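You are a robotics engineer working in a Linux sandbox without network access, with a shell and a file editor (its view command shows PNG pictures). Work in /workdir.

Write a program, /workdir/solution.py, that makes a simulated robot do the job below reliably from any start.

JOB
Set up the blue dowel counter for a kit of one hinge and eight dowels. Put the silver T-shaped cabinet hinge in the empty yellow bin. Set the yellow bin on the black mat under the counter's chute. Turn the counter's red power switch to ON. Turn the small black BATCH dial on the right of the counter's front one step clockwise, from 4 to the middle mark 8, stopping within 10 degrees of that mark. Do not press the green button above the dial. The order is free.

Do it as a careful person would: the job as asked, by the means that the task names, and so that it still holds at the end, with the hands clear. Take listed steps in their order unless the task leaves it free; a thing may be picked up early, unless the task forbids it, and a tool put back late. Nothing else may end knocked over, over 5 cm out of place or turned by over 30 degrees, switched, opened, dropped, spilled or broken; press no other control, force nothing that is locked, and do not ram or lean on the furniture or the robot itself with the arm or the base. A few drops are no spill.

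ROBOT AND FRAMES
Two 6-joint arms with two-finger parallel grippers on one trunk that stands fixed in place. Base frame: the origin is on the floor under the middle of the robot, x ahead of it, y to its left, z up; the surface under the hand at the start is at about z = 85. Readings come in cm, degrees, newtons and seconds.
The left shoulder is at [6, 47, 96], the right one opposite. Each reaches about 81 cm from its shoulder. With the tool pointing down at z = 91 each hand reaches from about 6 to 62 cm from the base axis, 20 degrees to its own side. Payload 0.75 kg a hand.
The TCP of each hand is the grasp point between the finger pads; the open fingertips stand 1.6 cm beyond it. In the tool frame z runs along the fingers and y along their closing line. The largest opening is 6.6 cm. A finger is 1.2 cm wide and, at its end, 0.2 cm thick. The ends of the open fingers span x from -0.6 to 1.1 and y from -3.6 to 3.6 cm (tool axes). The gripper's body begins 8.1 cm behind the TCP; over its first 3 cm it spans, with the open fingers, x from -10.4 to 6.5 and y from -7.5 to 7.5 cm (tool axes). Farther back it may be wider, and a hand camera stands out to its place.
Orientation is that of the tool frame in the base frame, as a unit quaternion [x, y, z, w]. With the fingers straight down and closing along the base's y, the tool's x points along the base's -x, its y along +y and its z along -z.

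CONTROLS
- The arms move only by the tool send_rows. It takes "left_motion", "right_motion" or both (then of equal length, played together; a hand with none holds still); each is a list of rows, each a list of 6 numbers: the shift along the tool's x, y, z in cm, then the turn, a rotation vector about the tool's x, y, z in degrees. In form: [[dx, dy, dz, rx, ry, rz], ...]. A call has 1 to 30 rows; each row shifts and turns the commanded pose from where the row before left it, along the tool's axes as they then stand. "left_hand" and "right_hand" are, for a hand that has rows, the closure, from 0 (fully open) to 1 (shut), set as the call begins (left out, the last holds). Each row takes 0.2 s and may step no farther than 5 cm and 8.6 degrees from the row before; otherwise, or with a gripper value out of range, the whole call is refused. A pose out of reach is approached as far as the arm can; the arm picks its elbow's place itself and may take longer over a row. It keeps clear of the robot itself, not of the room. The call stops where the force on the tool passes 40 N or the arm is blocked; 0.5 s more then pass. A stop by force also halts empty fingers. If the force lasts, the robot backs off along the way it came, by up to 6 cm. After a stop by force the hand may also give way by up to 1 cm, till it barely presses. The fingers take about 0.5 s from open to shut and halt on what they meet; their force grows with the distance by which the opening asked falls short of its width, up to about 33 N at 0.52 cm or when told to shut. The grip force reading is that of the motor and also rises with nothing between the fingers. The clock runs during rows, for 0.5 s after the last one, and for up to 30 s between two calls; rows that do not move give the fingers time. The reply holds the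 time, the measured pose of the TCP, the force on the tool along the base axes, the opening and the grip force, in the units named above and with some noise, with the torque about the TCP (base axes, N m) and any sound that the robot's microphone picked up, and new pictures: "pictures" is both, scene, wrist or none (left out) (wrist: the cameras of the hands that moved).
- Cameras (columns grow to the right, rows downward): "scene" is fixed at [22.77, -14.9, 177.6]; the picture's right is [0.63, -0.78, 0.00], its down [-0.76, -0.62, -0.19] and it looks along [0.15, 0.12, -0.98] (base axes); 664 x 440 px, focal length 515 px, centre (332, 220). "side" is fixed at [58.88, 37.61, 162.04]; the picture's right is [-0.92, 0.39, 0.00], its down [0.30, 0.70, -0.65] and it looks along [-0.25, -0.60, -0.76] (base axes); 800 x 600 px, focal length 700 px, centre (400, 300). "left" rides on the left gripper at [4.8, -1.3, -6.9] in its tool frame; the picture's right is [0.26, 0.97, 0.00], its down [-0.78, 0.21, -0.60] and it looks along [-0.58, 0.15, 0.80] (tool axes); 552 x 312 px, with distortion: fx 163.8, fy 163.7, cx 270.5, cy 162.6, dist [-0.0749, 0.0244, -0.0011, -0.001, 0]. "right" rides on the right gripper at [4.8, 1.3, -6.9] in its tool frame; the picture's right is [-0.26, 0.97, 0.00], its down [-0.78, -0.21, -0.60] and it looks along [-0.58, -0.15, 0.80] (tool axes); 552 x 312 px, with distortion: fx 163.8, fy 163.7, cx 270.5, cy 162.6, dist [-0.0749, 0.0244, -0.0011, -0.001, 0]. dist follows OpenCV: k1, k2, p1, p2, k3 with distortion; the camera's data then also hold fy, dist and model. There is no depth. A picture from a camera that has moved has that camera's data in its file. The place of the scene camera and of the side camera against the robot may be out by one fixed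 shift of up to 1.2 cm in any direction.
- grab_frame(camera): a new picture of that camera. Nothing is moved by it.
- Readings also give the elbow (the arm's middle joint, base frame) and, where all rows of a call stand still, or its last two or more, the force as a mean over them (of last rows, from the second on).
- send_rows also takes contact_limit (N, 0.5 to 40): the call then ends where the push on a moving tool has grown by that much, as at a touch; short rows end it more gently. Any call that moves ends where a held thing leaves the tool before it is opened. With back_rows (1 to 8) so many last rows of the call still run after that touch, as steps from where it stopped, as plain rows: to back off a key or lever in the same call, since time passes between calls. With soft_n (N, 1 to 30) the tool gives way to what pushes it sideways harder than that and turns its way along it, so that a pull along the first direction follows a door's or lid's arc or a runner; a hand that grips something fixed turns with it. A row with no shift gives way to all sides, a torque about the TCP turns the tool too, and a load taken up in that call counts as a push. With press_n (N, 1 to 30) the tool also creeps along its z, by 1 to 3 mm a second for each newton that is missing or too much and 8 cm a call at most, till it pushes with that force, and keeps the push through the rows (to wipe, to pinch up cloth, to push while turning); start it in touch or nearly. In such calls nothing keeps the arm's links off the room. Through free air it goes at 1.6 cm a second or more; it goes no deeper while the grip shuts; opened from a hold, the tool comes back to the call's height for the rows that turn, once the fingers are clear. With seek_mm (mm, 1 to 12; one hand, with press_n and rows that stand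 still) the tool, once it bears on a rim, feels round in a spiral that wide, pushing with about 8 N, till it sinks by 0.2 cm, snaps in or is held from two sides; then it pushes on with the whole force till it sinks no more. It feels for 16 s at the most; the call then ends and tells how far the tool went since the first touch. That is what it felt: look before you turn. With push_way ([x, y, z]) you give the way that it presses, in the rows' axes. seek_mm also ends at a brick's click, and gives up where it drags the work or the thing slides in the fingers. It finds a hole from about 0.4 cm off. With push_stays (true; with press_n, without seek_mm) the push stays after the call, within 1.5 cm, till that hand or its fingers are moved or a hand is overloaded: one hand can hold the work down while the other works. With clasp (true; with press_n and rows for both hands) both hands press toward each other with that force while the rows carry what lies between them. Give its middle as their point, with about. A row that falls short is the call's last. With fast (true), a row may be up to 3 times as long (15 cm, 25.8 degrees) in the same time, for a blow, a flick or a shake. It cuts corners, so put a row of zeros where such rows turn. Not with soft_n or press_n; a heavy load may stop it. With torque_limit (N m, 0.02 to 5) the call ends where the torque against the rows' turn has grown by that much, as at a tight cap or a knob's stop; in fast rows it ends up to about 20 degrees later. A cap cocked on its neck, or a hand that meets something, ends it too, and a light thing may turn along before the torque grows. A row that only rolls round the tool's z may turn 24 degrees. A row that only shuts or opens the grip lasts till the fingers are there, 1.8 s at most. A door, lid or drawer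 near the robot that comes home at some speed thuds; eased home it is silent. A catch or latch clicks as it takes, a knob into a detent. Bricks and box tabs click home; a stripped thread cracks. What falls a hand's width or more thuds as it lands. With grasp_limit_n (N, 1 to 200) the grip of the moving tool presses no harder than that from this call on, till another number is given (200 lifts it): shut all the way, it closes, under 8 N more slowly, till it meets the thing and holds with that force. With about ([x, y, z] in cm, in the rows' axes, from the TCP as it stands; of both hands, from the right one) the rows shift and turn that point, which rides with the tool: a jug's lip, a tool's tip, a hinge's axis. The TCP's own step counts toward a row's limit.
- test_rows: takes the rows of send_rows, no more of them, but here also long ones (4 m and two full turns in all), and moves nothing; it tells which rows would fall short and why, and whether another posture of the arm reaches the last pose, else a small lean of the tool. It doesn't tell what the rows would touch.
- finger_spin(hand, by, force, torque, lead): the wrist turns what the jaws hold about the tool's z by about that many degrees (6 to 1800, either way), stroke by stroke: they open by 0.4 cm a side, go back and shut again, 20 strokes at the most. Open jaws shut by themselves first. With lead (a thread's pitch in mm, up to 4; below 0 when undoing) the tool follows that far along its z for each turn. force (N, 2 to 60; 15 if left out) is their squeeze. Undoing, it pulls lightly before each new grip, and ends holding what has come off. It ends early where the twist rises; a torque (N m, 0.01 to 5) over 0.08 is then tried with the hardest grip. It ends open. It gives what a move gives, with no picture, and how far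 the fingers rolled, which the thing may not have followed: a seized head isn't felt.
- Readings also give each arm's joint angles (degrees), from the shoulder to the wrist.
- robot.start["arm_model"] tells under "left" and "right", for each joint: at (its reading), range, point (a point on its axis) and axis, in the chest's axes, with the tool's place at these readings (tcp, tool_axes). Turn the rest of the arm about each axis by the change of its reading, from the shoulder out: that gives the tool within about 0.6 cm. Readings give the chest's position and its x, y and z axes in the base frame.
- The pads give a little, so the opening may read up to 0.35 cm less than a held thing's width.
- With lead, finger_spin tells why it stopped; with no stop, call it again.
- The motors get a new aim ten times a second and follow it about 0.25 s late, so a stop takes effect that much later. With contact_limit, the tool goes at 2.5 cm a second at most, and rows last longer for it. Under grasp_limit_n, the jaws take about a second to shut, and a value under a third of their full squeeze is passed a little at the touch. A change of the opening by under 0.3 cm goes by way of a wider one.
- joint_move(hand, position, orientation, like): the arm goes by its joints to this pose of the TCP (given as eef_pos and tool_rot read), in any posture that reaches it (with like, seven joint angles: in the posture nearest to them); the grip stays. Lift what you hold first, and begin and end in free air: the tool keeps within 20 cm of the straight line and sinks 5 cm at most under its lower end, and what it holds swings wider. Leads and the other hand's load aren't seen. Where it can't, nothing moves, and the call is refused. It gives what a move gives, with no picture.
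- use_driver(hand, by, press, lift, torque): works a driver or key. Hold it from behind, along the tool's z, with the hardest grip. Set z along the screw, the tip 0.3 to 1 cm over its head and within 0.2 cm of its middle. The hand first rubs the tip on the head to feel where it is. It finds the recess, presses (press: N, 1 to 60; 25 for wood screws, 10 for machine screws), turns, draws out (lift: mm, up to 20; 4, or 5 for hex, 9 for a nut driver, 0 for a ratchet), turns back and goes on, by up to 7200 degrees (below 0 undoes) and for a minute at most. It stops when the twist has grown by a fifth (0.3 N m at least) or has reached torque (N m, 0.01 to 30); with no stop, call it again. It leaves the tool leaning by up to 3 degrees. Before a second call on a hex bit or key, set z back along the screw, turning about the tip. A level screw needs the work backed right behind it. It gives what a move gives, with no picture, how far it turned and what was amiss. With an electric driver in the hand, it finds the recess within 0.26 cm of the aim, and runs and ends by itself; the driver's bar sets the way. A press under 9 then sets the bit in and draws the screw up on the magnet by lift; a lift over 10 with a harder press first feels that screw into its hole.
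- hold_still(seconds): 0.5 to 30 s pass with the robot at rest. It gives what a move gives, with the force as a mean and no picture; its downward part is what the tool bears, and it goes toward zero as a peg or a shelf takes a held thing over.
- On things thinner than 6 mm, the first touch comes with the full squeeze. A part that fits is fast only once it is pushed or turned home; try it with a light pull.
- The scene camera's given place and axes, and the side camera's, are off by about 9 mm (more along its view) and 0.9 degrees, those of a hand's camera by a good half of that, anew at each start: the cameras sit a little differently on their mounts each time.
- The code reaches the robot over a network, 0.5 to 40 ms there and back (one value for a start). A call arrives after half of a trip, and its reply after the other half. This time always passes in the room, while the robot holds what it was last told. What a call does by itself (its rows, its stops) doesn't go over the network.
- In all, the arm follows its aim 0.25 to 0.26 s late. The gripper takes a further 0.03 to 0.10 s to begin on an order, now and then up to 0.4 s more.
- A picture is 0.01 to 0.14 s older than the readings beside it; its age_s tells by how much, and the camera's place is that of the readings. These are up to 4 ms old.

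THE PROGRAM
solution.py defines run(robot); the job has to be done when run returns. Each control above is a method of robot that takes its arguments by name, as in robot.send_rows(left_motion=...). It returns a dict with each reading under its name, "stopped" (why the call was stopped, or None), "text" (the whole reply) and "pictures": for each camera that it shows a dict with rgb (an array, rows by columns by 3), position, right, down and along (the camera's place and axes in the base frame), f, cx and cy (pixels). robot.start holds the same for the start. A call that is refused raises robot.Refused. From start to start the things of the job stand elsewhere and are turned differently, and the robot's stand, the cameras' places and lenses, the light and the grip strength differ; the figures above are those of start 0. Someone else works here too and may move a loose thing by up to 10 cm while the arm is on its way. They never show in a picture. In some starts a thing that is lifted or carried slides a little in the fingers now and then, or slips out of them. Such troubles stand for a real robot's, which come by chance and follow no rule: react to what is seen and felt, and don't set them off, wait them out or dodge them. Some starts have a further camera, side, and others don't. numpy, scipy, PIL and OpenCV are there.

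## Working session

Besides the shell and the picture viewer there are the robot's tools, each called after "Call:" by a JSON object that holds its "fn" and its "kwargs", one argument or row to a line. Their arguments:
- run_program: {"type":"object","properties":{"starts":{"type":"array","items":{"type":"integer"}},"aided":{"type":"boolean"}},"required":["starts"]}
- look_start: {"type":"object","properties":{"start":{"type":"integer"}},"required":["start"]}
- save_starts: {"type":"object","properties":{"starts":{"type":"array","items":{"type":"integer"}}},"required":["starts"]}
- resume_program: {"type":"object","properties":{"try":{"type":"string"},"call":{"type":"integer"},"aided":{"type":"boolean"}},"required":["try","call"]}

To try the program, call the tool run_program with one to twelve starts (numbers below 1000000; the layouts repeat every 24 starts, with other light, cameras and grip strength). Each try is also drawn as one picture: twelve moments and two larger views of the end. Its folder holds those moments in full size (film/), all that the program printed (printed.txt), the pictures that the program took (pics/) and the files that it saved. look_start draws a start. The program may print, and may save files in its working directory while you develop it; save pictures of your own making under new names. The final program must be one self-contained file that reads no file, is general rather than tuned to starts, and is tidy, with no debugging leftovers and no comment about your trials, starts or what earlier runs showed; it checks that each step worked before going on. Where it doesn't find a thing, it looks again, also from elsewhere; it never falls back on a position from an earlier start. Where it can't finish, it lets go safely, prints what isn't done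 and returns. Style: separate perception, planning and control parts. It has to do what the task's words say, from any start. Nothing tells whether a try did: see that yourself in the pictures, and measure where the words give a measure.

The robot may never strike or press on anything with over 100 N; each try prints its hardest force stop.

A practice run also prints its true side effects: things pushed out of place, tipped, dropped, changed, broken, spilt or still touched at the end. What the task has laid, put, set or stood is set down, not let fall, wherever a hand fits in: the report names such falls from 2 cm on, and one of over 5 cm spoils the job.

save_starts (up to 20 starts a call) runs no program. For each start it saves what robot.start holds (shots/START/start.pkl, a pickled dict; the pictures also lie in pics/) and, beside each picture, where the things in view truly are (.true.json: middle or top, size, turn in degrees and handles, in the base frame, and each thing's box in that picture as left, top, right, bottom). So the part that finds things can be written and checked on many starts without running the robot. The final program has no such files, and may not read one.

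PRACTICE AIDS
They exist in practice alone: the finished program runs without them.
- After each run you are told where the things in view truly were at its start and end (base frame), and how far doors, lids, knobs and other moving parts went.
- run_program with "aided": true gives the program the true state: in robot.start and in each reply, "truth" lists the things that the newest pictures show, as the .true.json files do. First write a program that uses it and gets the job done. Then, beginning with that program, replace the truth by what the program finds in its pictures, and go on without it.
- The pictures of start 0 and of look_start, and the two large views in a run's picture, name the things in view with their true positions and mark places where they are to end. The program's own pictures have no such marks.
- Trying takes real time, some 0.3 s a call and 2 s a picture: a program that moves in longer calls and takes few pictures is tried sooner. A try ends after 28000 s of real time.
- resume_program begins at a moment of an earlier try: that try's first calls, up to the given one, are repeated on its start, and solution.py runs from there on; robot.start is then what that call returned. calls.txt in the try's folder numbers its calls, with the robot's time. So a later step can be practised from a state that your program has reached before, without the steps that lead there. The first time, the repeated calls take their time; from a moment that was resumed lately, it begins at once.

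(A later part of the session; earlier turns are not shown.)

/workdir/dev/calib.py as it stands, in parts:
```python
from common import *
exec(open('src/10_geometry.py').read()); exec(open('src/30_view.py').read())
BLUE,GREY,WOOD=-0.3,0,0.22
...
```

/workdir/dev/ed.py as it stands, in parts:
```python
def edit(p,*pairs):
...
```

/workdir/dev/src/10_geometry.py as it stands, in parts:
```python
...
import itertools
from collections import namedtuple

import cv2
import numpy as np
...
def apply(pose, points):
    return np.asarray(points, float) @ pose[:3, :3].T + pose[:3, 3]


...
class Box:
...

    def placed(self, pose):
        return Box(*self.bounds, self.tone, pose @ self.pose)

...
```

```bash
cd /workdir/dev && cat build.py devlog.py ed.py vw.py common.py t4.py t6.py t7.py
```

```text
import glob,sys
s=''.join(open(f).read() for f in sorted(glob.glob('/workdir/dev/src/*.py'))).rstrip()+'\n'
for extra in sys.argv[1:]: s+='\n\n'+open('/workdir/dev/'+extra).read()
open('/workdir/solution.py','w').write(s); compile(s,'solution.py','exec'); print(len(s.splitlines()),'lines')
# ---- development logging
import pickle as _pk, time as _tm, traceback as _tb
np.set_printoptions(suppress=True, linewidth=200)
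_L = []; _S = dict(C=None, truth={}, n=0, f=None)
def _p(*a):
    if _S['f'] is None: _S['f'] = open('dev.txt', 'w')
    print(*a, file=_S['f'], flush=True)
def _wrap(owner, name, after):
    fn = owner[name] if isinstance(owner, dict) else getattr(owner, name)
    def w(*a, **k):
        t0 = _tm.process_time(); r = fn(*a, **k); _S['dt'] = _tm.process_time() - t0
        after(r, *a, **k); return r
    if isinstance(owner, dict): owner[name] = w
    else: setattr(owner, name, w)
def _truth(r):
    for t in r.get('truth') or []:
        _S['truth'][t['name']] = t
        if t['name'] == 'dowel counter mat': _S['C'] = frame([t['top'][0] + 11, t['top'][1], 85])
def _tp(n, dy):
    t = _S['truth'].get(n)
    return '-' if t is None or _S['C'] is None else f"{apply(inverse(_S['C']), t['centre']).round(1)} {wrapped(t['yaw'] + dy):.0f}"
def _ps(p): return 'None' if p is None else f"{p[:3,3].round(2)} {yaw_of(p):.0f}"
def _call(r, link, control, **k):
    _truth(r)
    if r.get('stopped') or any(w in r['text'] for w in ('sound', 'click', 'thud')): _p('   !!', control, r.get('stopped'), [l for l in r['text'].splitlines() if not l.startswith(('left', 'right', 'chest', 'truth'))][:6])
_wrap(Link, 'call', _call)
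def _pic(v, link, cam):
    v.name = cam; v.n = len(_L); v.readings = {k: x for k, x in link.readings.items() if k not in ('pictures', 'text', 'truth')}; v.truth = dict(_S['truth']); _L.append(v)
_wrap(Link, 'picture', _pic)
def _fol(r, h, path, *a, **k):
    want = h.calibration.tool(path[-1]); t = h.tool
    _p(f"   t{h.link.readings['t']:.0f} {h.side[0]} follow {len(path)} at {t[:3,3].round(1)} err {(t-want)[:3,3].round(2)} {separation(t,want)[1]:.1f} dq {(path[-1]-h.q).round(1)} F {h.read('force')} trim {h.trim.round(1)}")
_wrap(Hand, 'follow', _fol)
_wrap(Hand, 'swing', lambda r, h, *q: _p(f"   t{h.link.readings['t']:.0f} {h.side[0]} swing {len(q)} to {h.q.round(0)} at {h.tool[:3,3].round(1)} dq {(q[-1]-h.q).round(1)}"))
_wrap(Hand, 'grip', lambda r, h, g, *a, **k: _p(f"   {h.side[0]} grip {g} gap {h.gap} f {h.read('grip_force')} F {h.read('force')}"))
_wrap(globals(), 'register', lambda f, v, *a: _S.update(reg=f, regpose=v.pose))
_learn = Calibration.learn
def _l(c, q, m, cam, cov):
    d = separation(c.tool(q), cam @ inverse(m)); ok = _learn(c, q, m, cam, cov)
    _S['learn'] = f"surprise {d[0]:.2f} {d[1]:.1f} ok {ok} left {np.round(separation(c.tool(q), cam @ inverse(m)),2)}"; return ok
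Calibration.learn = _l
_wrap(Hand, 'look', lambda v, h, *a: _p(f"  look #{v.n} {h.side[0]} sup {_S['reg'].support:.2f} n {_S['reg'].count} {_S.pop('learn','')} st {h.calibration.state[:10].round(1)}"))
_wrap(globals(), 'fit_mount', lambda f, v, m, g: _p(f"  mount sup {f.support:.2f} d {(f.pose-m)[:3,3].round(2)}"))
_wrap(globals(), 'find_counter', lambda b, v, *a: _p(f"  counter #{v.n} {v.name} {_ps(b)} sup {_S['reg'].support:.2f} n {_S['reg'].count}"))
_wrap(globals(), 'find_bin', lambda b, vs, *a: _p(f"  bin {[v.n for v in vs]} {_ps(b)} true {_tp('counting bin', -90)} {_S['dt']:.1f}s"))
_wrap(globals(), 'find_hinge', lambda r, vs, *a: _p(f"  hinge {_ps(r[0])} sc {r[1]:.2f} true {_tp('cup hinge', 180)} {_S['dt']:.1f}s"))
_wrap(globals(), 'read_knob', lambda a, v, k: _p(f"  knob #{v.n} {k.name} {a}"))
_wrap(globals(), 'plan_transfer', lambda p, arms, c, *a, **k: _p(f" plan {c.name}", 'NONE' if p is None else f"{p.arm.side} cost {p.cost:.1f} z {p.grasp.tool[:3,2].round(2)} y {p.grasp.tool[:3,1].round(2)} goal {_ps(p.route[-1])}", f"{_S['dt']:.1f}s"))
_wrap(globals(), 'plan_turn', lambda p, arms, k, *a: _p(f" plan {k.name}", p and (p[0].side, p[1], np.array(p[2]))))
_wrap(Setback, '__init__', lambda r, s, *a: _p(' SETBACK', *a))
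_run = run
def run(robot):
    _truth(robot.start)
    try: _run(robot)
    except Exception: _p(_tb.format_exc()); raise
    finally:
        _pk.dump([dict(name=v.name, rgb=v.rgb.astype(np.uint8), pose=v.pose, given=v.given, focal=v.focal, centre=v.centre, lens=v.lens, readings=v.readings, truth=v.truth,
                       screens=[(b.bounds, b.pose) for b in v.screens]) for v in _L], open('views.pkl', 'wb'))
        _p('cpu', _tm.process_time())
def edit(p,*pairs):
    s=open(p).read()
    for a,b in pairs:
        if isinstance(a,tuple):
            i=s.index(a[0]); j=s.index(a[1],i) if a[1] else len(s); s=s[:i]+b+s[j:]
        else:
            assert s.count(a)==1,(p,a,s.count(a)); s=s.replace(a,b)
    open(p,'w').write(s)
from t5 import *
np.set_printoptions(suppress=True,linewidth=200)
def views(run):
    out=[]
    for n,d in enumerate(pickle.load(open(glob.glob(f'/workdir/runs/{run}/views.pkl')[0],'rb'))):
        g=d['given']; v=View(dict(rgb=d['rgb'],position=g[:3,3],right=g[:3,0],down=g[:3,1],along=g[:3,2],f=d['focal'][0],fy=d['focal'][1],cx=d['centre'][0]+.5,cy=d['centre'][1]+.5,dist=d['lens']))
        v.pose=d['pose']; v.name=d['name']; v.n=n; v.readings=d['readings']; v.truth=d['truth']; v.screens=[Box(*b,pose=p) for b,p in d['screens']]; out.append(v)
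    return out
def tp(v,name):
    m=v.truth['dowel counter mat']['top']; t=v.truth[name]; c=np.array(t['centre'])-[m[0]+11,m[1],85]
    return frame(c-[0,0,2.5],(0,0,t['yaw']-90)) if 'bin' in name else frame(c-[0,0,.7],(0,0,t['yaw']+180))
def show(v,sets=(),size=(552,312)):
    im=np.ascontiguousarray(v.rgb.astype(np.uint8))
    for b,c in sets: draw(v,b,im,c)
    im=cv2.resize(im,size); cv2.putText(im,f'{v.n} {v.name}',(4,16),0,.55,(255,0,255),2); return im
if __name__=='__main__':
    ims=[]
    for a in sys.argv[1:]:
        if not a.isdigit(): V=views(a)
        else: ims.append(show(V[int(a)]))
    mont(ims,3,'m0.jpg')
import pickle, json, glob, os, numpy as np
def load(i):
    s=pickle.load(open(f'/workdir/shots/{i}/start.pkl','rb'))
    T={}
    br=[]
    for f in sorted(glob.glob(f'/workdir/shots/{i}/pics/*.true.json')):
        for t in json.load(open(f))['things']:
            if t['name']=='angle bracket':
                if t['centre'] not in [b['centre'] for b in br]: br.append(t)
            else: T[t['name']]=t
    T['brackets']=br
    return s,T
import cv2
def proj(p,X):
    X=np.atleast_2d(np.array(X,float))-np.array(p['position'])
    x=X@np.array(p['right']);y=X@np.array(p['down']);z=X@np.array(p['along'])
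    x=x/z;y=y/z
    if p.get('dist') is not None:
        k1,k2,p1,p2,k3=p['dist'];r2=x*x+y*y
        g=1+k1*r2+k2*r2*r2+k3*r2**3
        x,y=x*g+2*p1*x*y+p2*(r2+2*x*x),y*g+p1*(r2+2*y*y)+2*p2*x*y
    return np.stack([p['cx']+p['f']*x,p['cy']+p.get('fy',p['f'])*y],1)
def crop(p,X,r,S=400):
    u,v=proj(p,X)[0]
    d=np.linalg.norm(np.array(X)-p['position'])
    h=r*p['f']/d
    M=np.array([[2*h/S,0,u-h],[0,2*h/S,v-h]])
    return cv2.warpAffine(p['rgb'],M,(S,S),flags=cv2.INTER_CUBIC|cv2.WARP_INVERSE_MAP)
def mont(ims,n,fn):
    ims=list(ims)
    while len(ims)%n: ims.append(np.zeros_like(ims[0]))
    M=np.vstack([np.hstack(ims[r:r+n]) for r in range(0,len(ims),n)])
    cv2.imwrite(fn,M[:,:,::-1])
def rect(p,O,U,V,nu,nv,res):
    """pixel (i,j) -> O + j*res*U + i*res*V"""
    j,i=np.meshgrid(np.arange(nu),np.arange(nv))
    X=np.array(O)+j[...,None]*res*np.array(U)+i[...,None]*res*np.array(V)
    uv=proj(p,X.reshape(-1,3)).reshape(nv,nu,2).astype(np.float32)
    return cv2.remap(p['rgb'],uv[...,0],uv[...,1],cv2.INTER_CUBIC)
from t1 import *
import sys,time
def tool(s,h): return frame(s[h+'_eef_pos'],Rotation.from_quat(s[h+'_tool_rot']).as_rotvec(degrees=True))
def limb(a,b,r):
    z=(b-a)/norm(b-a); ax=np.cross([0,0,1],z); ang=np.degrees(np.arctan2(norm(ax),z[2]))
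    return Box((-r,r),(-r,r),(-r,norm(b-a)+r),pose=frame(a,ax/norm(ax)*ang))
def parts(s):
    o=[]
    for h in('left','right'):
        ch=Chain(s['arm_model'][h],s['chest position']); P,_,t=ch.links(np.array(s[h+'_joint angles'])[ch.MOVING])
        o+=blind(place(hand_boxes(h)+finger_boxes(6.6),t),1)+[limb(P[1],P[2],5),limb(P[2],P[3],5)]
    return o
if __name__=='__main__':
  for i in range(int(sys.argv[1]),40,2):
    s,T=load(i); m=T['dowel counter mat']['top']; C=frame([m[0]+11,m[1],85]); t0=time.time()
    V=[];out=f'{i}'
    for c in('scene','side'):
        v=View(s['pictures'][c]); B=find_counter(v,parts(s))
        if B is None: out+=f' {c} NONE'; continue
        V.append(v); out+=f' {c[:2]} {(B@C)[:2,3].round(1)} {yaw_of(B):.1f}'
    for vs in (V[:1],V):
        b=find_bin(vs); tb=T['counting bin']; th=T['cup hinge']
        out+=' | bin '+('NONE' if b is None else f"{((C@b)[:2,3]-tb['centre'][:2]).round(1)} {wrapped(yaw_of(b)-tb['yaw']+90):.0f}")
        h,sc=find_hinge(vs,b,np.array([-11,0,0]))
        out+=f" h {((C@h)[:2,3]-th['centre'][:2]).round(1)} {wrapped(yaw_of(h)-th['yaw']+180):.0f} {sc:.2f}"
    print(out,f'{time.time()-t0:.0f}s',flush=True)
from t4 import *
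def setup(i):
    s,T=load(i); m=T['dowel counter mat']['top']; C=frame([m[0]+11,m[1],85]); B=inverse(C)
    arms=[Arm(h,Chain(s['arm_model'][h],s['chest position']),B) for h in('left','right')]
    tb=T['counting bin']; th=T['cup hinge']
    b=B@frame(tb['centre'][:2]+[85],(0,0,tb['yaw']-90)); h=B@frame(th['centre'][:2]+[85.8],(0,0,th['yaw']+180))
    return arms,b,h
def desc(p,cargo,room):
    if p.arm is None: return 'NONE'
    t=p.grasp.tool; q=p.arm.calibration.joints(t,1); e=p.route[-1]@p.grasp.hold; qe=p.arm.calibration.joints(e,1)
    cl=min(p.arm.body_clearance(p.arm.calibration.joints(x@p.grasp.hold,1),x@p.grasp.hold,room) for x in through(p.route,1,4))
    return f"{p.arm.side[0]} c{p.cost:.1f} g{p.grasp.cost:.1f} tilt{np.degrees(np.arccos(-t[2,2])):.0f} roll{np.degrees(np.arcsin(t[2,1])):.0f} clr {p.arm.body_clearance(q,t,room):.1f}/{cl:.1f}/{p.arm.body_clearance(qe,e,room):.1f} sl {p.arm.chain.slack(q):.0f}/{p.arm.chain.slack(qe):.0f} rot{separation(t,e)[1]:.0f} to {p.route[-1][:2,3].round(0)} {wrapped(yaw_of(p.route[-1]),180):.0f}"
if __name__=='__main__':
  for i in range(int(sys.argv[1]),24,2):
    arms,b,h=setup(i); t0=time.time()
    r1=Room(place(BIN_SIDES,b)); p1=plan_move(arms,HingeCargo,h,HingeCargo.goals(b),r1); t1=time.time()
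    r2=Room(); p2=plan_move(arms,BinCargo,b,BinCargo.goals(b),r2); t2=time.time()
    k=[plan_turn(arms,k,Room([BIN_BULK.placed(BIN_PLACE)],None,())) for k in(SWITCH,DIAL)]
    print(i,'H',desc(p1,HingeCargo,r1),f'{t1-t0:.0f}s | B',desc(p2,BinCargo,r2),f'{t2-t1:.0f}s',flush=True)
from t6 import *
for i in range(24):
    arms,b,h=setup(i); o=f'{i} base {arms[0].calibration.base[:2,3].round(0)}'
    for k,r in((SWITCH,Room([BIN_BULK.placed(BIN_PLACE)],None,())),(DIAL,Room([BIN_BULK.placed(b)]+place(HINGE,h),None,()))):
        x=plan_turn(arms,k,r)
        if not x: o+=' NONE'; continue
        a,bend,lean=x; T=[knob_grip(k,lean,an) for an in np.linspace(k.rest,k.wanted+5,7)]; Q=[a.calibration.joints(t,bend) for t in T]
        o+=f" | {a.side[0]} {bend} {np.array(lean)} clr {min(a.body_clearance(q,t,r) for q,t in zip(Q,T)):.1f} sl {min(a.chain.slack(q) for q in Q):.0f} q {Q[0].round(0)} {Q[-1][5]:.0f}"
    print(o)
```

```bash
cd /workdir/dev && export OMP_NUM_THREADS=1 OPENBLAS_NUM_THREADS=1 && python - <<'E'
from ed import edit
edit('src/10_geometry.py',
('from collections import namedtuple\n','from collections import namedtuple\nfrom functools import cached_property\n'),
('''    def placed(self, pose):''','''    @cached_property
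    def extent(self):
        """The least and the greatest coordinates of its corners."""
        corners = apply(self.pose, list(itertools.product(*self.bounds)))
        return np.array([corners.min(0), corners.max(0)])

    def placed(self, pose):'''))
E
python build.py; cat t1.py | head -20; (timeout 550 python t6.py 0 > o0.txt 2>&1 & timeout 550 python t6.py 1 > o1.txt 2>&1; wait); sort -n o0.txt o1.txt
```

```text
1408 lines
from common import *
for f in sorted(glob.glob('src/*.py')): exec(open(f).read())
def draw(v,boxes,im,col,sc=1,off=(0,0)):
    for b in boxes:
        p,_=b.edges(0.15); px=(v.project(p)+.5-off)*sc
        for u in px[(abs(px)<3000).all(1)].astype(int):
            if 0<=u[0]<im.shape[1] and 0<=u[1]<im.shape[0]: im[u[1],u[0]]=col
if __name__=='__main__':
  L=pickle.load(open('../runs/003_start1/log.pkl','rb'))
  C=frame([55.8,-5,85]); off={'left':[.43,.25,-.53],'right':[.06,-.3,-.19]}
  ims=[];ims2=[]
  for i,e in enumerate(L):
    if e['tag']!='pic': continue
    h=e['h']; v=View(e['reply']['pictures'][h]); g=inverse(C)@v.given
    if h in off:
        s=e['last']; t=inverse(C)@frame(s[h+'_eef_pos'],Rotation.from_quat(s[h+'_tool_rot']).as_rotvec(degrees=True)); gap=s[h+'_finger_gap']
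        m=frame(off[h])@inverse(t)@g; g=t@m
        f=register(v,g,[1,1,1,4,4,4],blind(place(finger_boxes(gap),t),0.2),8)
        tt=v.pose@inverse(m); hh=h
        print(i,h,round(f.support,2),f.count,f.spread.round(2),'dpos',(tt[:3,3]-t[:3,3]).round(2),'drot world',turn_of(tt@inverse(t)).round(1),'tool',(inverse(t)@tt)[:3,3].round(2),turn_of(inverse(t)@tt).round(1))
0 H l c7.5 g2.5 tilt37 roll-12 clr 1.9/1.9/1.9 sl 17/31 rot40 to [-9. 24.] -10 8s | B r c2.8 g0.6 tilt40 roll-0 clr 3.1/2.1/3.2 sl 13/27 rot10 to [-11.   0.] 0 0s
1 H r c15.7 g2.0 tilt42 roll0 clr 1.5/1.1/1.5 sl 26/28 rot30 to [-16.   4.] -2 4s | B l c2.4 g1.0 tilt25 roll0 clr 7.3/2.1/2.1 sl 24/27 rot12 to [-11.   0.] 0 0s
2 H r c6.3 g1.9 tilt27 roll-18 clr 2.0/1.6/3.6 sl 40/22 rot88 to [-15.  22.] 27 1s | B l c3.7 g0.1 tilt15 roll0 clr 3.9/3.9/7.6 sl 27/29 rot53 to [-11.  20.] 0 2s
3 H r c11.9 g5.3 tilt37 roll-12 clr 1.8/1.8/4.2 sl 12/35 rot61 to [-20.   4.] 5 3s | B l c7.4 g3.2 tilt15 roll0 clr 3.3/1.9/1.9 sl 22/25 rot91 to [-11.   0.] 0 3s
4 H l c2.5 g1.1 tilt30 roll12 clr 3.7/2.8/2.8 sl 18/31 rot12 to [-19.  24.] 6 1s | B l c1.5 g0.5 tilt35 roll0 clr 4.5/2.3/2.4 sl 23/30 rot6 to [-11.   0.] 0 0s
5 H l c4.5 g3.0 tilt24 roll-24 clr 2.8/2.1/4.0 sl 35/26 rot24 to [-2. 28.] 61 3s | B l c8.0 g1.1 tilt30 roll0 clr 6.1/1.3/1.3 sl 34/28 rot59 to [-11.   0.] 0 3s
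6 H r c14.8 g1.7 tilt35 roll-0 clr 2.7/2.4/3.5 sl 36/37 rot0 to [-20.   4.] -3 19s | B r c8.9 g1.3 tilt35 roll0 clr 5.2/1.5/1.5 sl 16/27 rot60 to [-11.   0.] 0 1s
7 H l c5.9 g2.1 tilt33 roll18 clr 2.3/2.0/2.8 sl 13/35 rot70 to [-15.  28.] 34 4s | B r c2.5 g0.5 tilt35 roll0 clr 4.5/2.3/2.4 sl 16/28 rot34 to [-11.   0.] 0 0s
8 H l c3.4 g0.2 tilt21 roll-0 clr 2.0/1.7/3.6 sl 23/37 rot10 to [-8. 26.] 21 5s | B l c8.2 g1.1 tilt30 roll0 clr 6.1/1.3/1.3 sl 24/30 rot79 to [-11.   0.] 0 2s
9 H l c4.5 g0.4 tilt22 roll6 clr 2.1/1.8/3.5 sl 14/29 rot7 to [-13.  18.] -21 1s | B l c1.3 g0.5 tilt35 roll-0 clr 4.5/2.3/2.4 sl 29/27 rot1 to [-11.   0.] 0 0s
10 H l c6.7 g1.9 tilt35 roll-6 clr 2.0/1.7/1.9 sl 17/32 rot49 to [-12.  23.] 10 1s | B l c8.0 g1.1 tilt30 roll0 clr 6.1/1.3/1.3 sl 41/30 rot70 to [-11.   0.] 0 2s
11 H l c2.6 g0.2 tilt21 roll0 clr 2.5/2.0/3.1 sl 23/39 rot10 to [-10.  23.] 60 1s | B l c6.5 g0.4 tilt30 roll0 clr 5.9/1.3/1.3 sl 20/18 rot20 to [-11.   0.] 0 1s
12 H l c1.6 g0.1 tilt14 roll0 clr 3.1/2.8/4.3 sl 23/46 rot6 to [-11.  31.] 26 1s | B l c3.8 g1.0 tilt25 roll-0 clr 7.3/2.1/2.1 sl 26/27 rot86 to [-11.   0.] 0 2s
13 H r c3.7 g0.2 tilt21 roll-0 clr 3.0/2.2/3.3 sl 30/33 rot0 to [-20.   3.] 19 2s | B l c1.7 g0.5 tilt35 roll-0 clr 4.5/2.3/2.4 sl 33/27 rot14 to [-11.   0.] 0 0s
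14 H l c5.2 g1.7 tilt35 roll0 clr 3.2/1.9/1.9 sl 17/27 rot32 to [-7. 24.] -15 2s | B r c8.3 g1.1 tilt30 roll0 clr 6.1/1.3/1.3 sl 16/38 rot65 to [-11.   0.] 0 1s
15 H l c2.4 g0.2 tilt21 roll0 clr 4.4/3.1/3.1 sl 22/38 rot41 to [-2. 31.] 6 1s | B l c7.7 g1.1 tilt30 roll0 clr 6.1/1.3/1.3 sl 25/28 rot34 to [-11.   0.] 0 2s
16 H l c4.3 g2.1 tilt33 roll18 clr 2.3/1.8/2.8 sl 20/36 rot25 to [-13.  20.] 38 2s | B l c1.9 g0.5 tilt35 roll-0 clr 4.5/2.3/2.4 sl 47/30 rot38 to [-11.   0.] 0 0s
17 H l c2.8 g0.2 tilt21 roll0 clr 2.0/1.7/3.5 sl 23/37 rot9 to [-16.  28.] -72 1s | B l c2.8 g0.5 tilt35 roll0 clr 4.5/2.3/2.4 sl 28/39 rot88 to [-11.   0.] 0 1s
18 H r c7.0 g1.4 tilt37 roll12 clr 2.2/1.9/3.5 sl 20/24 rot32 to [-20.   4.] 5 2s | B l c6.1 g0.5 tilt35 roll-0 clr 4.5/2.3/2.4 sl 16/13 rot68 to [-11.   0.] 0 1s
19 H r c8.7 g0.3 tilt15 roll-6 clr 2.7/1.0/2.5 sl 18/26 rot46 to [-11.  23.] 80 12s | B r c2.5 g0.5 tilt35 roll-0 clr 2.3/2.2/2.4 sl 24/18 rot20 to [-11.   0.] 0 1s
20 H r c6.8 g0.6 tilt35 roll-0 clr 2.2/1.9/3.5 sl 14/34 rot30 to [-20.   4.] -1 3s | B r c2.1 g0.6 tilt40 roll0 clr 3.1/3.1/3.2 sl 15/31 rot2 to [-11.   0.] 0 1s
21 H l c3.5 g0.2 tilt21 roll0 clr 2.3/2.0/3.4 sl 16/26 rot32 to [-17.  31.] -9 1s | B l c5.0 g1.0 tilt25 roll0 clr 7.1/2.1/2.1 sl 20/27 rot111 to [-11.   0.] 0 2s
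22 H r c7.2 g0.8 tilt35 roll-6 clr 2.0/1.7/2.6 sl 39/29 rot90 to [-20.   3.] 26 4s | B l c7.7 g1.1 tilt30 roll0 clr 6.1/1.3/1.3 sl 17/28 rot17 to [-11.   0.] 0 1s
23 H r c23.2 g1.8 tilt23 roll18 clr 2.0/1.9/3.9 sl 32/27 rot62 to [-20. -15.] -21 8s | B l c7.4 g0.1 tilt15 roll0 clr 7.1/3.5/3.5 sl 45/36 rot65 to [-15.  20.] 0 7s
```

View /workdir/start0/pics/000_side.png

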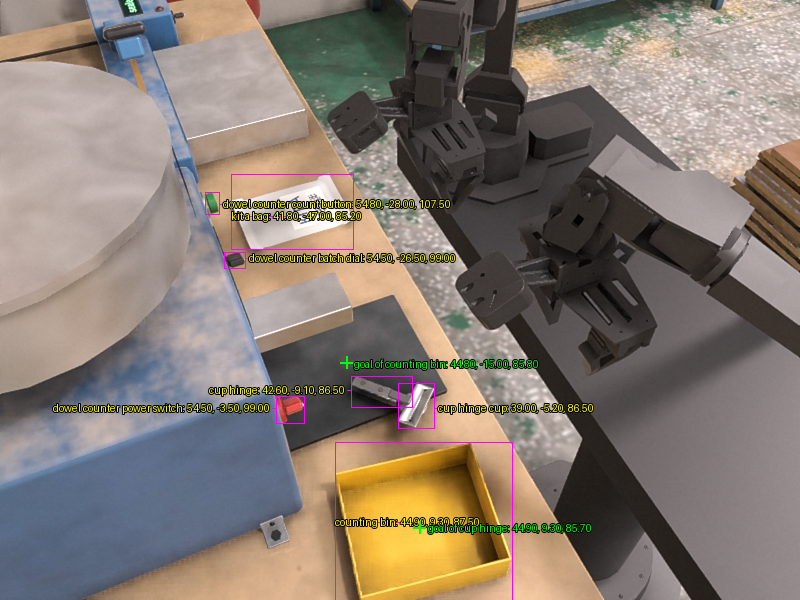

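```bash
cd /workdir && ls runs; cat runs/006_start19/dev.txt | cut -c1-190 | head -120
```

```text
003_start1
004_start12
004_start16
004_start3
004_start4
005_start4
006_start0
006_start10
006_start19
006_start2
006_start20
006_start5
006_start6
006_start7
   t2 l swing 2 to [-20. -30. 100.  -0.  95.   0.] at [ 28.2  55.  115.9] dq [-0.2 -0.1  0.   0.1  0.1 -0.4]
   t5 r swing 2 to [-20. -30. 100.   0.  95.   0.] at [ 28.1 -55.  115.9] dq [ 0.1  0.  -0.1 -0.2  0.1 -0.2]
  counter #2 scene [-54.68  24.53 -85.  ] 0 sup 0.94 n 290
  counter #3 side [-54.49  25.46 -85.  ] -1 sup 0.79 n 168
  bin [4, 5] [-11.69  20.96  -0.  ] 20 true [-11.7  20.8   2.5] 20 1.1s
  hinge [-11.2  -5.8   0.8] -146 sc 0.75 true [-11.4  -6.    1.5] -146 0.6s
 plan the batch dial ('right', -1, array([0., 0., 8.]))
   t10 r swing 1 to [-20. -30. 100.  -0.  70.  -0.] at [-19.5 -33.2  34.9] dq [-0.1  0.1  0.   0.4 -0.3  0.1]
   t11 r swing 1 to [-20. -30. 100.   1.  31.  -1.] at [-13.  -35.5  46.4] dq [ 0.4 -0.1  0.2 -1.3 -0.4  0.6]
   t13 r swing 1 to [ 10. -30. 100.  -0.  60.  -0.] at [-15.4 -16.8  37.3] dq [ 0.3  0.  -0.2  0.1  0.4  0.4]
  mount sup 0.86 d [ 0.27 -0.21 -0.03]
   t16 r swing 1 to [ 55. -16. 112. -31.  66.  64.] at [-21.6   0.   22. ] dq [ 0.2  0.   0.1 -0.3  0.   0.2]
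  look #9 r sup 0.98 n 338 surprise 1.58 2.2 ok True left [0.17 0.42] st [-1.4  0.2 -0.  -0.1  0.3 -0.1 -0.  -0.5 -0.9  1.9]
   t18 r swing 1 to [ 55. -16. 112. -31.  66.   4.] at [-23.    0.6  22.2] dq [-0.1 -0.1 -0.1  0.2 -0.1  0.2]
  look #10 r sup 0.96 n 392 surprise 0.26 0.6 ok True left [0.07 0.15] st [-1.3  0.4 -0.  -0.1  0.3 -0.1 -0.1 -0.5 -0.6  2.1]
   r grip 6.6 gap 6.59 f 0.1 F [6.8, 9.2, 2.4]
   t26 r swing 2 to [ 20.  -2. 157.  14. -65. -68.] at [-13.8 -13.2  14. ] dq [-0.1 -0.1 -0.  -0.   0.1  0.1]
  look #11 r sup 0.86 n 166 surprise 0.17 1.1 ok True left [0.11 0.47] st [-1.4  0.4 -0.  -0.2  0.1 -0.2 -0.1 -0.4 -0.9  1.9]
   t28 r follow 4 at [ -7.9 -12.4  14. ] err [-0.07 -0.03 -0.02] 0.3 dq [-0.2 -0.  -0.1 -0.5  0.3  0.1] F [-11.2, -1.4, 2.9] trim [-0.2 -0.  -0.1 -0.4  0.2  0.1]
  look #12 r sup 0.78 n 130 surprise 0.21 0.5 ok True left [0.04 0.28] st [-1.5  0.4 -0.  -0.2  0.2 -0.  -0.1 -0.5 -0.9  2. ]
  knob #12 the batch dial -56.5
   r grip 3 gap 2.99 f 0.1 F [-9.4, -3.1, 6.4]
   t31 r follow 4 at [ -5.2 -12.   14. ] err [ 0.09 -0.03 -0.05] 0.6 dq [ 0.6 -0.2  0.1  1.3  0.2 -0.5] F [-12.2, -1.6, 3.3] trim [ 0.2 -0.2 -0.   0.3  0.3 -0.3]
   t33 r follow 5 at [ -2.8 -11.6  14. ] err [0.01 0.05 0.04] 0.2 dq [-0.   0.2  0.1  0.  -0.4  0.1] F [-11.9, -1.6, 2.8] trim [ 0.2 -0.1  0.   0.3  0.1 -0.2]
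  look #13 r sup 0.82 n 75 surprise 0.16 0.5 ok True left [0.07 0.38] st [-1.4  0.4 -0.1 -0.1  0.2 -0.1 -0.2 -0.4 -0.9  2. ]
   r grip 0 gap 1.08 f 26.9 F [-13.2, -1.3, 5.4]
   !! send_rows None ['t: 37.8', 'heard: click']
   t38 r follow 15 at [ -2.7 -11.7  14.2] err [0.11 0.   0.16] 0.4 dq [-0.1  0.1  0.3 -0.5 -0.2  0.6] F [6.2, 2.2, 7.9] trim [ 0.2 -0.1  0.   0.3  0.1 -0.2]
  look #14 r sup 0.75 n 46 surprise 0.14 0.3 ok True left [0.02 0.12] st [-1.4  0.4 -0.1 -0.1  0.2 -0.  -0.2 -0.5 -0.8  2. ]
   r grip 3 gap 3.02 f 0.0 F [-1.3, 0.4, -2.2]
   t42 r follow 7 at [ -7.9 -12.4  13.9] err [-0.08 -0.08 -0.05] 0.3 dq [-0.1  0.2 -0.2 -0.4 -0.2  0.1] F [12.7, 1.2, -8.0] trim [ 0.2  0.  -0.1  0.1 -0.1 -0.1]
   r grip 6.6 gap 6.59 f 0.0 F [-0.7, 0.3, -0.8]
  look #17 r sup 0.83 n 97 surprise 0.12 0.3 ok True left [0.08 0.3 ] st [-1.4  0.4 -0.1 -0.1  0.2 -0.  -0.2 -0.5 -0.8  2. ]
  knob #17 the batch dial 1.5
   t45 r follow 4 at [-13.7 -13.2  14.1] err [-0.01 -0.01  0.12] 0.4 dq [-0.3  0.1  0.  -0.7  0.1  0.5] F [12.1, 0.9, -9.7] trim [-0.1  0.1 -0.1 -0.4  0.   0.2]
   t53 r swing 2 to [-20. -30. 100.  -0.  95.  -0.] at [-27.8 -30.3  30.9] dq [ 0.1 -0.2  0.   0.1  0.1  0.1]
  bin [18, 19] [-11.68  20.97  -0.  ] 20 true [-11.7  20.8   2.5] 20 1.2s
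  hinge [-11.2  -5.8   0.8] -146 sc 0.75 true [-11.4  -6.    1.5] -146 0.6s
 plan hinge right cost 6.9 z [ 0.07  0.21 -0.98] y [ 0.56 -0.82 -0.14] goal [-11.58  23.03   0.3 ] -100 1.3s
   r grip 4.4 gap 4.39 f 0.1 F [-6.3, 4.0, -10.6]
   t63 r swing 2 to [ 15.   8. 108.  13.  59. 153.] at [-13.1  -8.3   7.3] dq [ 0.   0.1  0.2  0.6 -0.3 -0. ]
  look #20 r sup 1.00 n 52 surprise 0.33 0.3 ok True left [0.1  0.11] st [-1.4  0.4 -0.1 -0.2  0.2 -0.1 -0.2 -0.4 -0.7  1.9]
  bin [20, 21, 22] [-11.7   20.93  -0.  ] 20 true [-11.7  20.8   2.5] 20 1.4s
  hinge [-11.4  -5.8   0.8] -146 sc 0.69 true [-11.4  -6.    1.5] -146 0.7s
   t67 r follow 4 at [-13.   -7.9   4.9] err [ 0.17 -0.28  0.08] 0.6 dq [ 0.2  0.1  0.2  0.7 -0.  -0.1] F [2.1, -1.2, 6.0] trim [ 0.1  0.2  0.   0.1 -0.   0.1]
   t68 r follow 1 at [-13.3  -7.6   4.7] err [-0.05  0.04 -0.05] 0.1 dq [-0.1 -0.  -0.   0.1 -0.  -0.1] F [2.3, -0.6, 6.0] trim [-0.   0.1 -0.   0.1 -0.   0. ]
   t70 r follow 3 at [-13.   -7.3   3.4] err [ 0.15  0.05 -0.02] 0.4 dq [ 0.1 -0.1  0.1 -0.3  0.3  0.2] F [2.4, -0.2, 7.4] trim [ 0.   0.1  0.  -0.1  0.2  0.2]
   t71 r follow 2 at [-13.1  -7.3   2.9] err [-0.04 -0.12  0.05] 0.3 dq [ 0.1  0.2 -0.2  0.2  0.1 -0.3] F [3.0, -0.9, 7.1] trim [ 0.1  0.2 -0.1  0.   0.3 -0. ]
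  look #23 r sup 1.00 n 31  st [-1.4  0.4 -0.1 -0.2  0.2 -0.1 -0.2 -0.4 -0.7  1.9]
   r grip 0 gap 1.62 f 27.5 F [-2.2, -1.9, 3.7]
   t73 r follow 3 at [-13.2  -7.3   3.8] err [-0.11 -0.05 -0.26] 0.7 dq [-0.  -0.4  0.1  0.2 -0.4  0. ] F [0.1, 0.6, -10.6] trim [ 0.  -0.1 -0.   0.2  0.   0. ]
  look #24 r sup 1.00 n 31  st [-1.4  0.4 -0.1 -0.2  0.2 -0.1 -0.2 -0.4 -0.7  1.9]
   !! send_rows stopped in row 11 (right hand): the held thing left the tool; the commanded pose is now the measured one ['t: 76.2', 'stopped in row 11 (right hand): the held thing left the 
 SETBACK the right arm stopped: stopped in row 11 (right hand): the held thing left the tool; the commanded pose is now the measured one
   t81 r swing 1 to [-20. -30. 100.   0.  95.   0.] at [-27.7 -30.   31. ] dq [-0.2  0.  -0.1 -0.3  0.3 -0.3]
  bin [25, 26] [-11.68  20.94  -0.  ] 20 true [-11.7  20.8   2.5] 20 1.2s
  hinge [-15.   -5.4   0.8] -146 sc 0.76 true [-15.   -5.5   1.5] -145 0.7s
 plan hinge right cost 6.0 z [ 0.07  0.21 -0.98] y [ 0.56 -0.82 -0.14] goal [-11.59  23.01   0.3 ] -100 1.7s
   r grip 4.4 gap 4.39 f 0.0 F [-0.1, 3.1, -3.4]
   t92 r swing 1 to [ 17.   2. 116.  13.  56. 155.] at [-16.9  -7.8   7.4] dq [ 0.1 -0.   0.3 -0.1 -0.3  0.2]
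  look #27 r sup 1.00 n 53 surprise 0.16 0.4 ok True left [0.1  0.31] st [-1.4  0.4 -0.1 -0.1  0.2 -0.1 -0.2 -0.4 -0.7  1.9]
  bin [27, 28, 29] [-11.67  20.96  -0.  ] 20 true [-11.7  20.8   2.5] 20 1.4s
  hinge [-15.2  -5.4   0.8] -146 sc 0.68 true [-15.   -5.5   1.5] -145 0.7s
   t96 r follow 4 at [-17.   -7.3   4.9] err [-0.03 -0.05  0.11] 0.2 dq [ 0.1  0.2 -0.  -0.1 -0.2  0.3] F [1.9, -0.1, 6.8] trim [ 0.1  0.  -0.   0.2 -0.1  0.2]
   t97 r follow 3 at [-16.9  -7.    3.4] err [-0.   -0.03 -0.05] 0.2 dq [ 0.1 -0.  -0.1 -0.2  0.1  0.2] F [1.8, -0.3, 6.6] trim [ 0.2  0.  -0.1  0.  -0.1  0.3]
   t98 r follow 2 at [-16.9  -6.8   2.9] err [ 0.01 -0.03  0.02] 0.2 dq [ 0.1 -0.   0.1 -0.1 -0.2 -0. ] F [2.3, -0.9, 6.3] trim [ 0.3 -0.  -0.  -0.  -0.2  0.3]
  look #30 r sup 0.97 n 33  st [-1.4  0.4 -0.1 -0.1  0.2 -0.1 -0.2 -0.4 -0.7  1.9]
   r grip 0 gap 1.62 f 26.6 F [-3.5, -2.9, 8.2]
   t101 r follow 2 at [-16.9  -6.7   4. ] err [-0.02  0.08 -0.06] 0.3 dq [-0.2  0.  -0.1  0.1  0.3 -0.1] F [0.3, -0.8, -10.8] trim [ 0.1  0.  -0.1  0.   0.   0.3]
  look #31 r sup 1.00 n 36  st [-1.4  0.4 -0.1 -0.1  0.2 -0.1 -0.2 -0.4 -0.7  1.9]
   t109 r follow 32 at [-12.  21.   9.] err [-0.01  0.13  0.1 ] 0.5 dq [-0.  -0.1  0.4 -0.2 -0.2 -0.5] F [-19.4, -20.4, -6.1] trim [ 0.1 -0.1  0.2 -0.1 -0.1 -0.1]
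   t110 r follow 1 at [-12.   20.9   9. ] err [-0.01  0.08  0.14] 0.4 dq [-0.  -0.1  0.5 -0.1 -0.4  0.3] F [6.6, 6.5, -3.9] trim [ 0.1 -0.2  0.6 -0.1 -0.3  0.1]
   t111 r follow 1 at [-12.   20.8   8.8] err [-0.   -0.02 -0.04] 0.1 dq [-0.   0.1 -0.2  0.1  0.1 -0.1] F [22.0, 24.0, 2.6] trim [ 0.1 -0.2  0.4 -0.  -0.3  0. ]
  look #32 r sup 0.00 n 0  st [-1.4  0.4 -0.1 -0.1  0.2 -0.1 -0.2 -0.4 -0.7  1.9]
   t113 r follow 8 at [-12.1  20.8   3. ] err [-0.1  -0.09 -0.13] 0.4 dq [-0.1  0.1 -0.3  0.4  0.  -0.2] F [-1.2, -0.8, 4.6] trim [-0.  -0.1  0.2  0.2 -0.2 -0.1]
   t114 r follow 2 at [-12.   21.1   2.5] err [-0.06  0.2   0.23] 0.5 dq [-0.1  0.2 -0.1 -0.2  0.3  0. ] F [3.6, 2.2, 7.5] trim [-0.  -0.1  0.2  0.2 -0.2 -0.1]
  look #35 r sup 0.00 n 0  st [-1.4  0.4 -0.1 -0.1  0.2 -0.1 -0.2 -0.4 -0.7  1.9]
   r grip 3.2 gap 3.2 f 0.0 F [-7.0, -6.6, -2.5]
   t118 r follow 5 at [-12.2  20.2   7.1] err [-0.09  0.13  0.27] 0.7 dq [ 0.   0.4 -0.3 -0.5  0.4  0.2] F [-2.2, -1.9, -8.3] trim [-0.   0.2 -0.  -0.1  0.   0. ]
  look #36 r sup 1.00 n 41 surprise 0.24 0.4 ok True left [0.14 0.34] st [-1.4  0.4 -0.1 -0.1  0.2 -0.1 -0.2 -0.4 -0.8  2. ]
  bin [36, 37, 38] [-11.69  20.96  -0.  ] 20 true [-11.7  20.8   2.5] 20 1.4s
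  hinge [-17.8  22.8   0.3] 8 sc 0.42 true [-11.6  23.3   1.1] -100 0.7s
   t128 r swing 2 to [-20. -30. 100.  -0.  95.  -0.] at [-27.8 -30.3  30.9] dq [ 0.  -0.3  0.1  0.2 -0.1  0.3]
  bin [39, 40] [-11.69  20.97  -0.  ] 20 true [-11.7  20.8   2.5] 20 1.2s
  hinge [-11.6  23.6   0.3] -96 sc 0.46 true [-11.6  23.3   1.1] -100 0.7s
 plan bin right cost 3.2 z [ 0.6   0.22 -0.77] y [ 0.34 -0.94  0.  ] goal [-11.2   0.    0.8] 0 1.0s
   r grip 3.4 gap 3.38 f 0.1 F [-0.3, 2.7, -3.5]
   t142 r swing 2 to [  52.   12.  108.  -41.   32. -119.] at [-14.6  12.6   8.6] dq [ 0.   0.1  0.2  0.5  0.1 -0.1]
  look #41 r sup 0.98 n 57 surprise 0.27 0.3 ok True left [0.11 0.1 ] st [-1.5  0.4 -0.1 -0.1  0.2 -0.1 -0.3 -0.4 -0.7  1.9]
  bin [41, 42, 43] [-11.75  21.03  -0.  ] 20 true [-11.7  20.8   2.5] 20 1.5s
  hinge [-11.4  24.    0.3] -99 sc 0.48 true [-11.6  23.3   1.1] -100 0.7s
   t146 r follow 4 at [-13.3  13.1   6.4] err [-0.03 -0.   -0.05] 0.3 dq [-0.  -0.  -0.1  0.1  0.1  0.2] F [-8.5, -9.9, 1.9] trim [-0.1  0.2 -0.1 -0.   0.1  0.1]
   t148 r follow 7 at [-10.9  14.1   3.6] err [0.   0.13 0.11] 0.2 dq [-0.1  0.   0.2  0.  -0.   0.1] F [-9.0, -9.6, 3.7] trim [-0.1  0.2  0.   0.   0.1  0.2]
   t150 r follow 2 at [-10.5  14.1   3.1] err [ 0.11 -0.01  0.11] 0.5 dq [ 0.1  0.   0.2 -0.4 -0.   0.1] F [-9.2, -9.0, 2.8] trim [-0.   0.2  0.2 -0.3  0.1  0.3]
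  look #44 r sup 0.95 n 21  st [-1.5  0.4 -0.1 -0.1  0.2 -0.1 -0.3 -0.4 -0.7  1.9]
   r grip 0 gap 0.22 f 26.7 F [-7.6, -8.8, 3.5]
   t152 r follow 2 at [-10.7  13.8   3.5] err [-0.12 -0.3  -0.75] 1.0 dq [ 0.1 -0.6 -0.3 -0.4 -0.1  0.3] F [1.0, -1.1, -11.4] trim [ 0.1 -0.2 -0.1 -0.6 -0.   0.5]
  look #45 r sup 0.96 n 25  st [-1.5  0.4 -0.1 -0.1  0.2 -0.1 -0.3 -0.4 -0.7  1.9]
   t160 r follow 35 at [-12.6  -6.8   6.2] err [-0.12  0.12 -0.19] 0.6 dq [-0.2 -0.1 -0.4  1.2  0.4 -0.9] F [-11.2, -5.2, -0.1] trim [-0.1 -0.3 -0.3  0.1  0.3 -0.2]
   t161 r follow 1 at [-12.4  -6.9   6.4] err [0.07 0.05 0.02] 0.2 dq [-0.  -0.1  0.2 -0.2 -0.1  0.4] F [1.9, 0.2, -12.0] trim [-0.1 -0.3 -0.2 -0.   0.2  0.1]
  look #46 r sup 0.53 n 29  st [-1.5  0.4 -0.1 -0.1  0.2 -0.1 -0.3 -0.4 -0.7  1.9]
   t163 r follow 3 at [-12.3  -7.1   4.7] err [ 0.14 -0.18  0.03] 0.5 dq [ 0.3 -0.   0.1  0.2 -0.   0.5] F [0.4, 1.8, 4.6] trim [ 0.1 -0.4 -0.1  0.1  0.2  0.5]
   t165 r follow 3 at [-12.3  -7.1   3.8] err [ 0.14 -0.2   0.1 ] 0.7 dq [ 0.2  0.   0.1  0.1 -0.4 -0.4] F [3.3, 1.7, 4.3] trim [ 0.1 -0.4 -0.1  0.1  0.2  0.5]
  look #49 r sup 0.51 n 41  st [-1.5  0.4 -0.1 -0.1  0.2 -0.1 -0.3 -0.4 -0.7  1.9]
   r grip 2.4 gap 2.45 f 0.1 F [-1.8, 0.8, -1.4]
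   t168 r follow 8 at [-17.   -6.9   9.4] err [ 0.   -0.03  0.2 ] 0.6 dq [-0.   0.3  0.1 -0.1 -0.2 -0.4] F [12.3, 6.1, -3.5] trim [ 0.1 -0.2 -0.1  0.1  0.   0.2]
  look #50 r sup 0.82 n 36  st [-1.5  0.4 -0.1 -0.1  0.2 -0.1 -0.3 -0.4 -0.7  1.9]
  bin [50, 51, 52] [-11.06  -0.1    0.8 ] -1 true [-11.1  -0.3   3.3] -1 1.5s
  hinge [-9.8  2.6  1.1] -120 sc 0.51 true [-10.1   1.9   1.9] -120 0.7s
   t178 r swing 2 to [-20. -30. 100.   0.  95.   0.] at [-27.8 -30.   31.2] dq [-0.3  0.   0.2 -0.3  0.1 -0.1]
 plan the power switch ('right', -1, array([ 0.,  0., -8.]))
   r grip 6.6 gap 6.59 f 0.1 F [-0.7, 3.4, -2.7]
   t192 r swing 2 to [ 66.  28. 105.  80. -78. -93.] at [-13.9  13.2  14.2] dq [-0.2  0.3  0.1 -0.6  0.1  0.3]
  look #53 r sup 0.90 n 181 surprise 0.32 0.5 ok True left [0.07 0.15] st [-1.4  0.4 -0.  -0.2  0.2 -0.2 -0.  -0.5 -0.9  1.9]
   t193 r follow 4 at [-7.8 12.5 14.3] err [-0.01  0.19  0.31] 0.3 dq [-0.2  0.1  0.5 -0.2  0.1  0.8] F [-8.5, -10.5, 3.5] trim [-0.  -0.1  0.3 -0.1  0.1  0.8]
  look #54 r sup 0.88 n 118 surprise 0.23 1.1 ok True left [0.07 0.87] st [-1.5  0.4 -0.  -0.2  0.2 -0.  -0.1 -0.5 -0.9  1.9]
  knob #54 the power switch -42.0
   r grip 3 gap 2.99 f 0.0 F [-4.3, -3.6, 3.5]
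   t196 r follow 4 at [-5.4 12.  14. ] err [-0.13  0.01 -0.  ] 0.8 dq [-0.2  0.1 -0.2 -0.   0.2 -0.9] F [-10.2, -11.4, 3.5] trim [-0.1 -0.1  0.2 -0.1  0.3  0.2]
   t198 r follow 5 at [-2.9 11.6 14. ] err [-0.03 -0.05  0.02] 0.1 dq [ 0.   0.2 -0.3  0.1 -0.1 -0.1] F [-12.0, -11.5, 2.9] trim [-0.1  0.  -0.  -0.   0.2  0.1]
```

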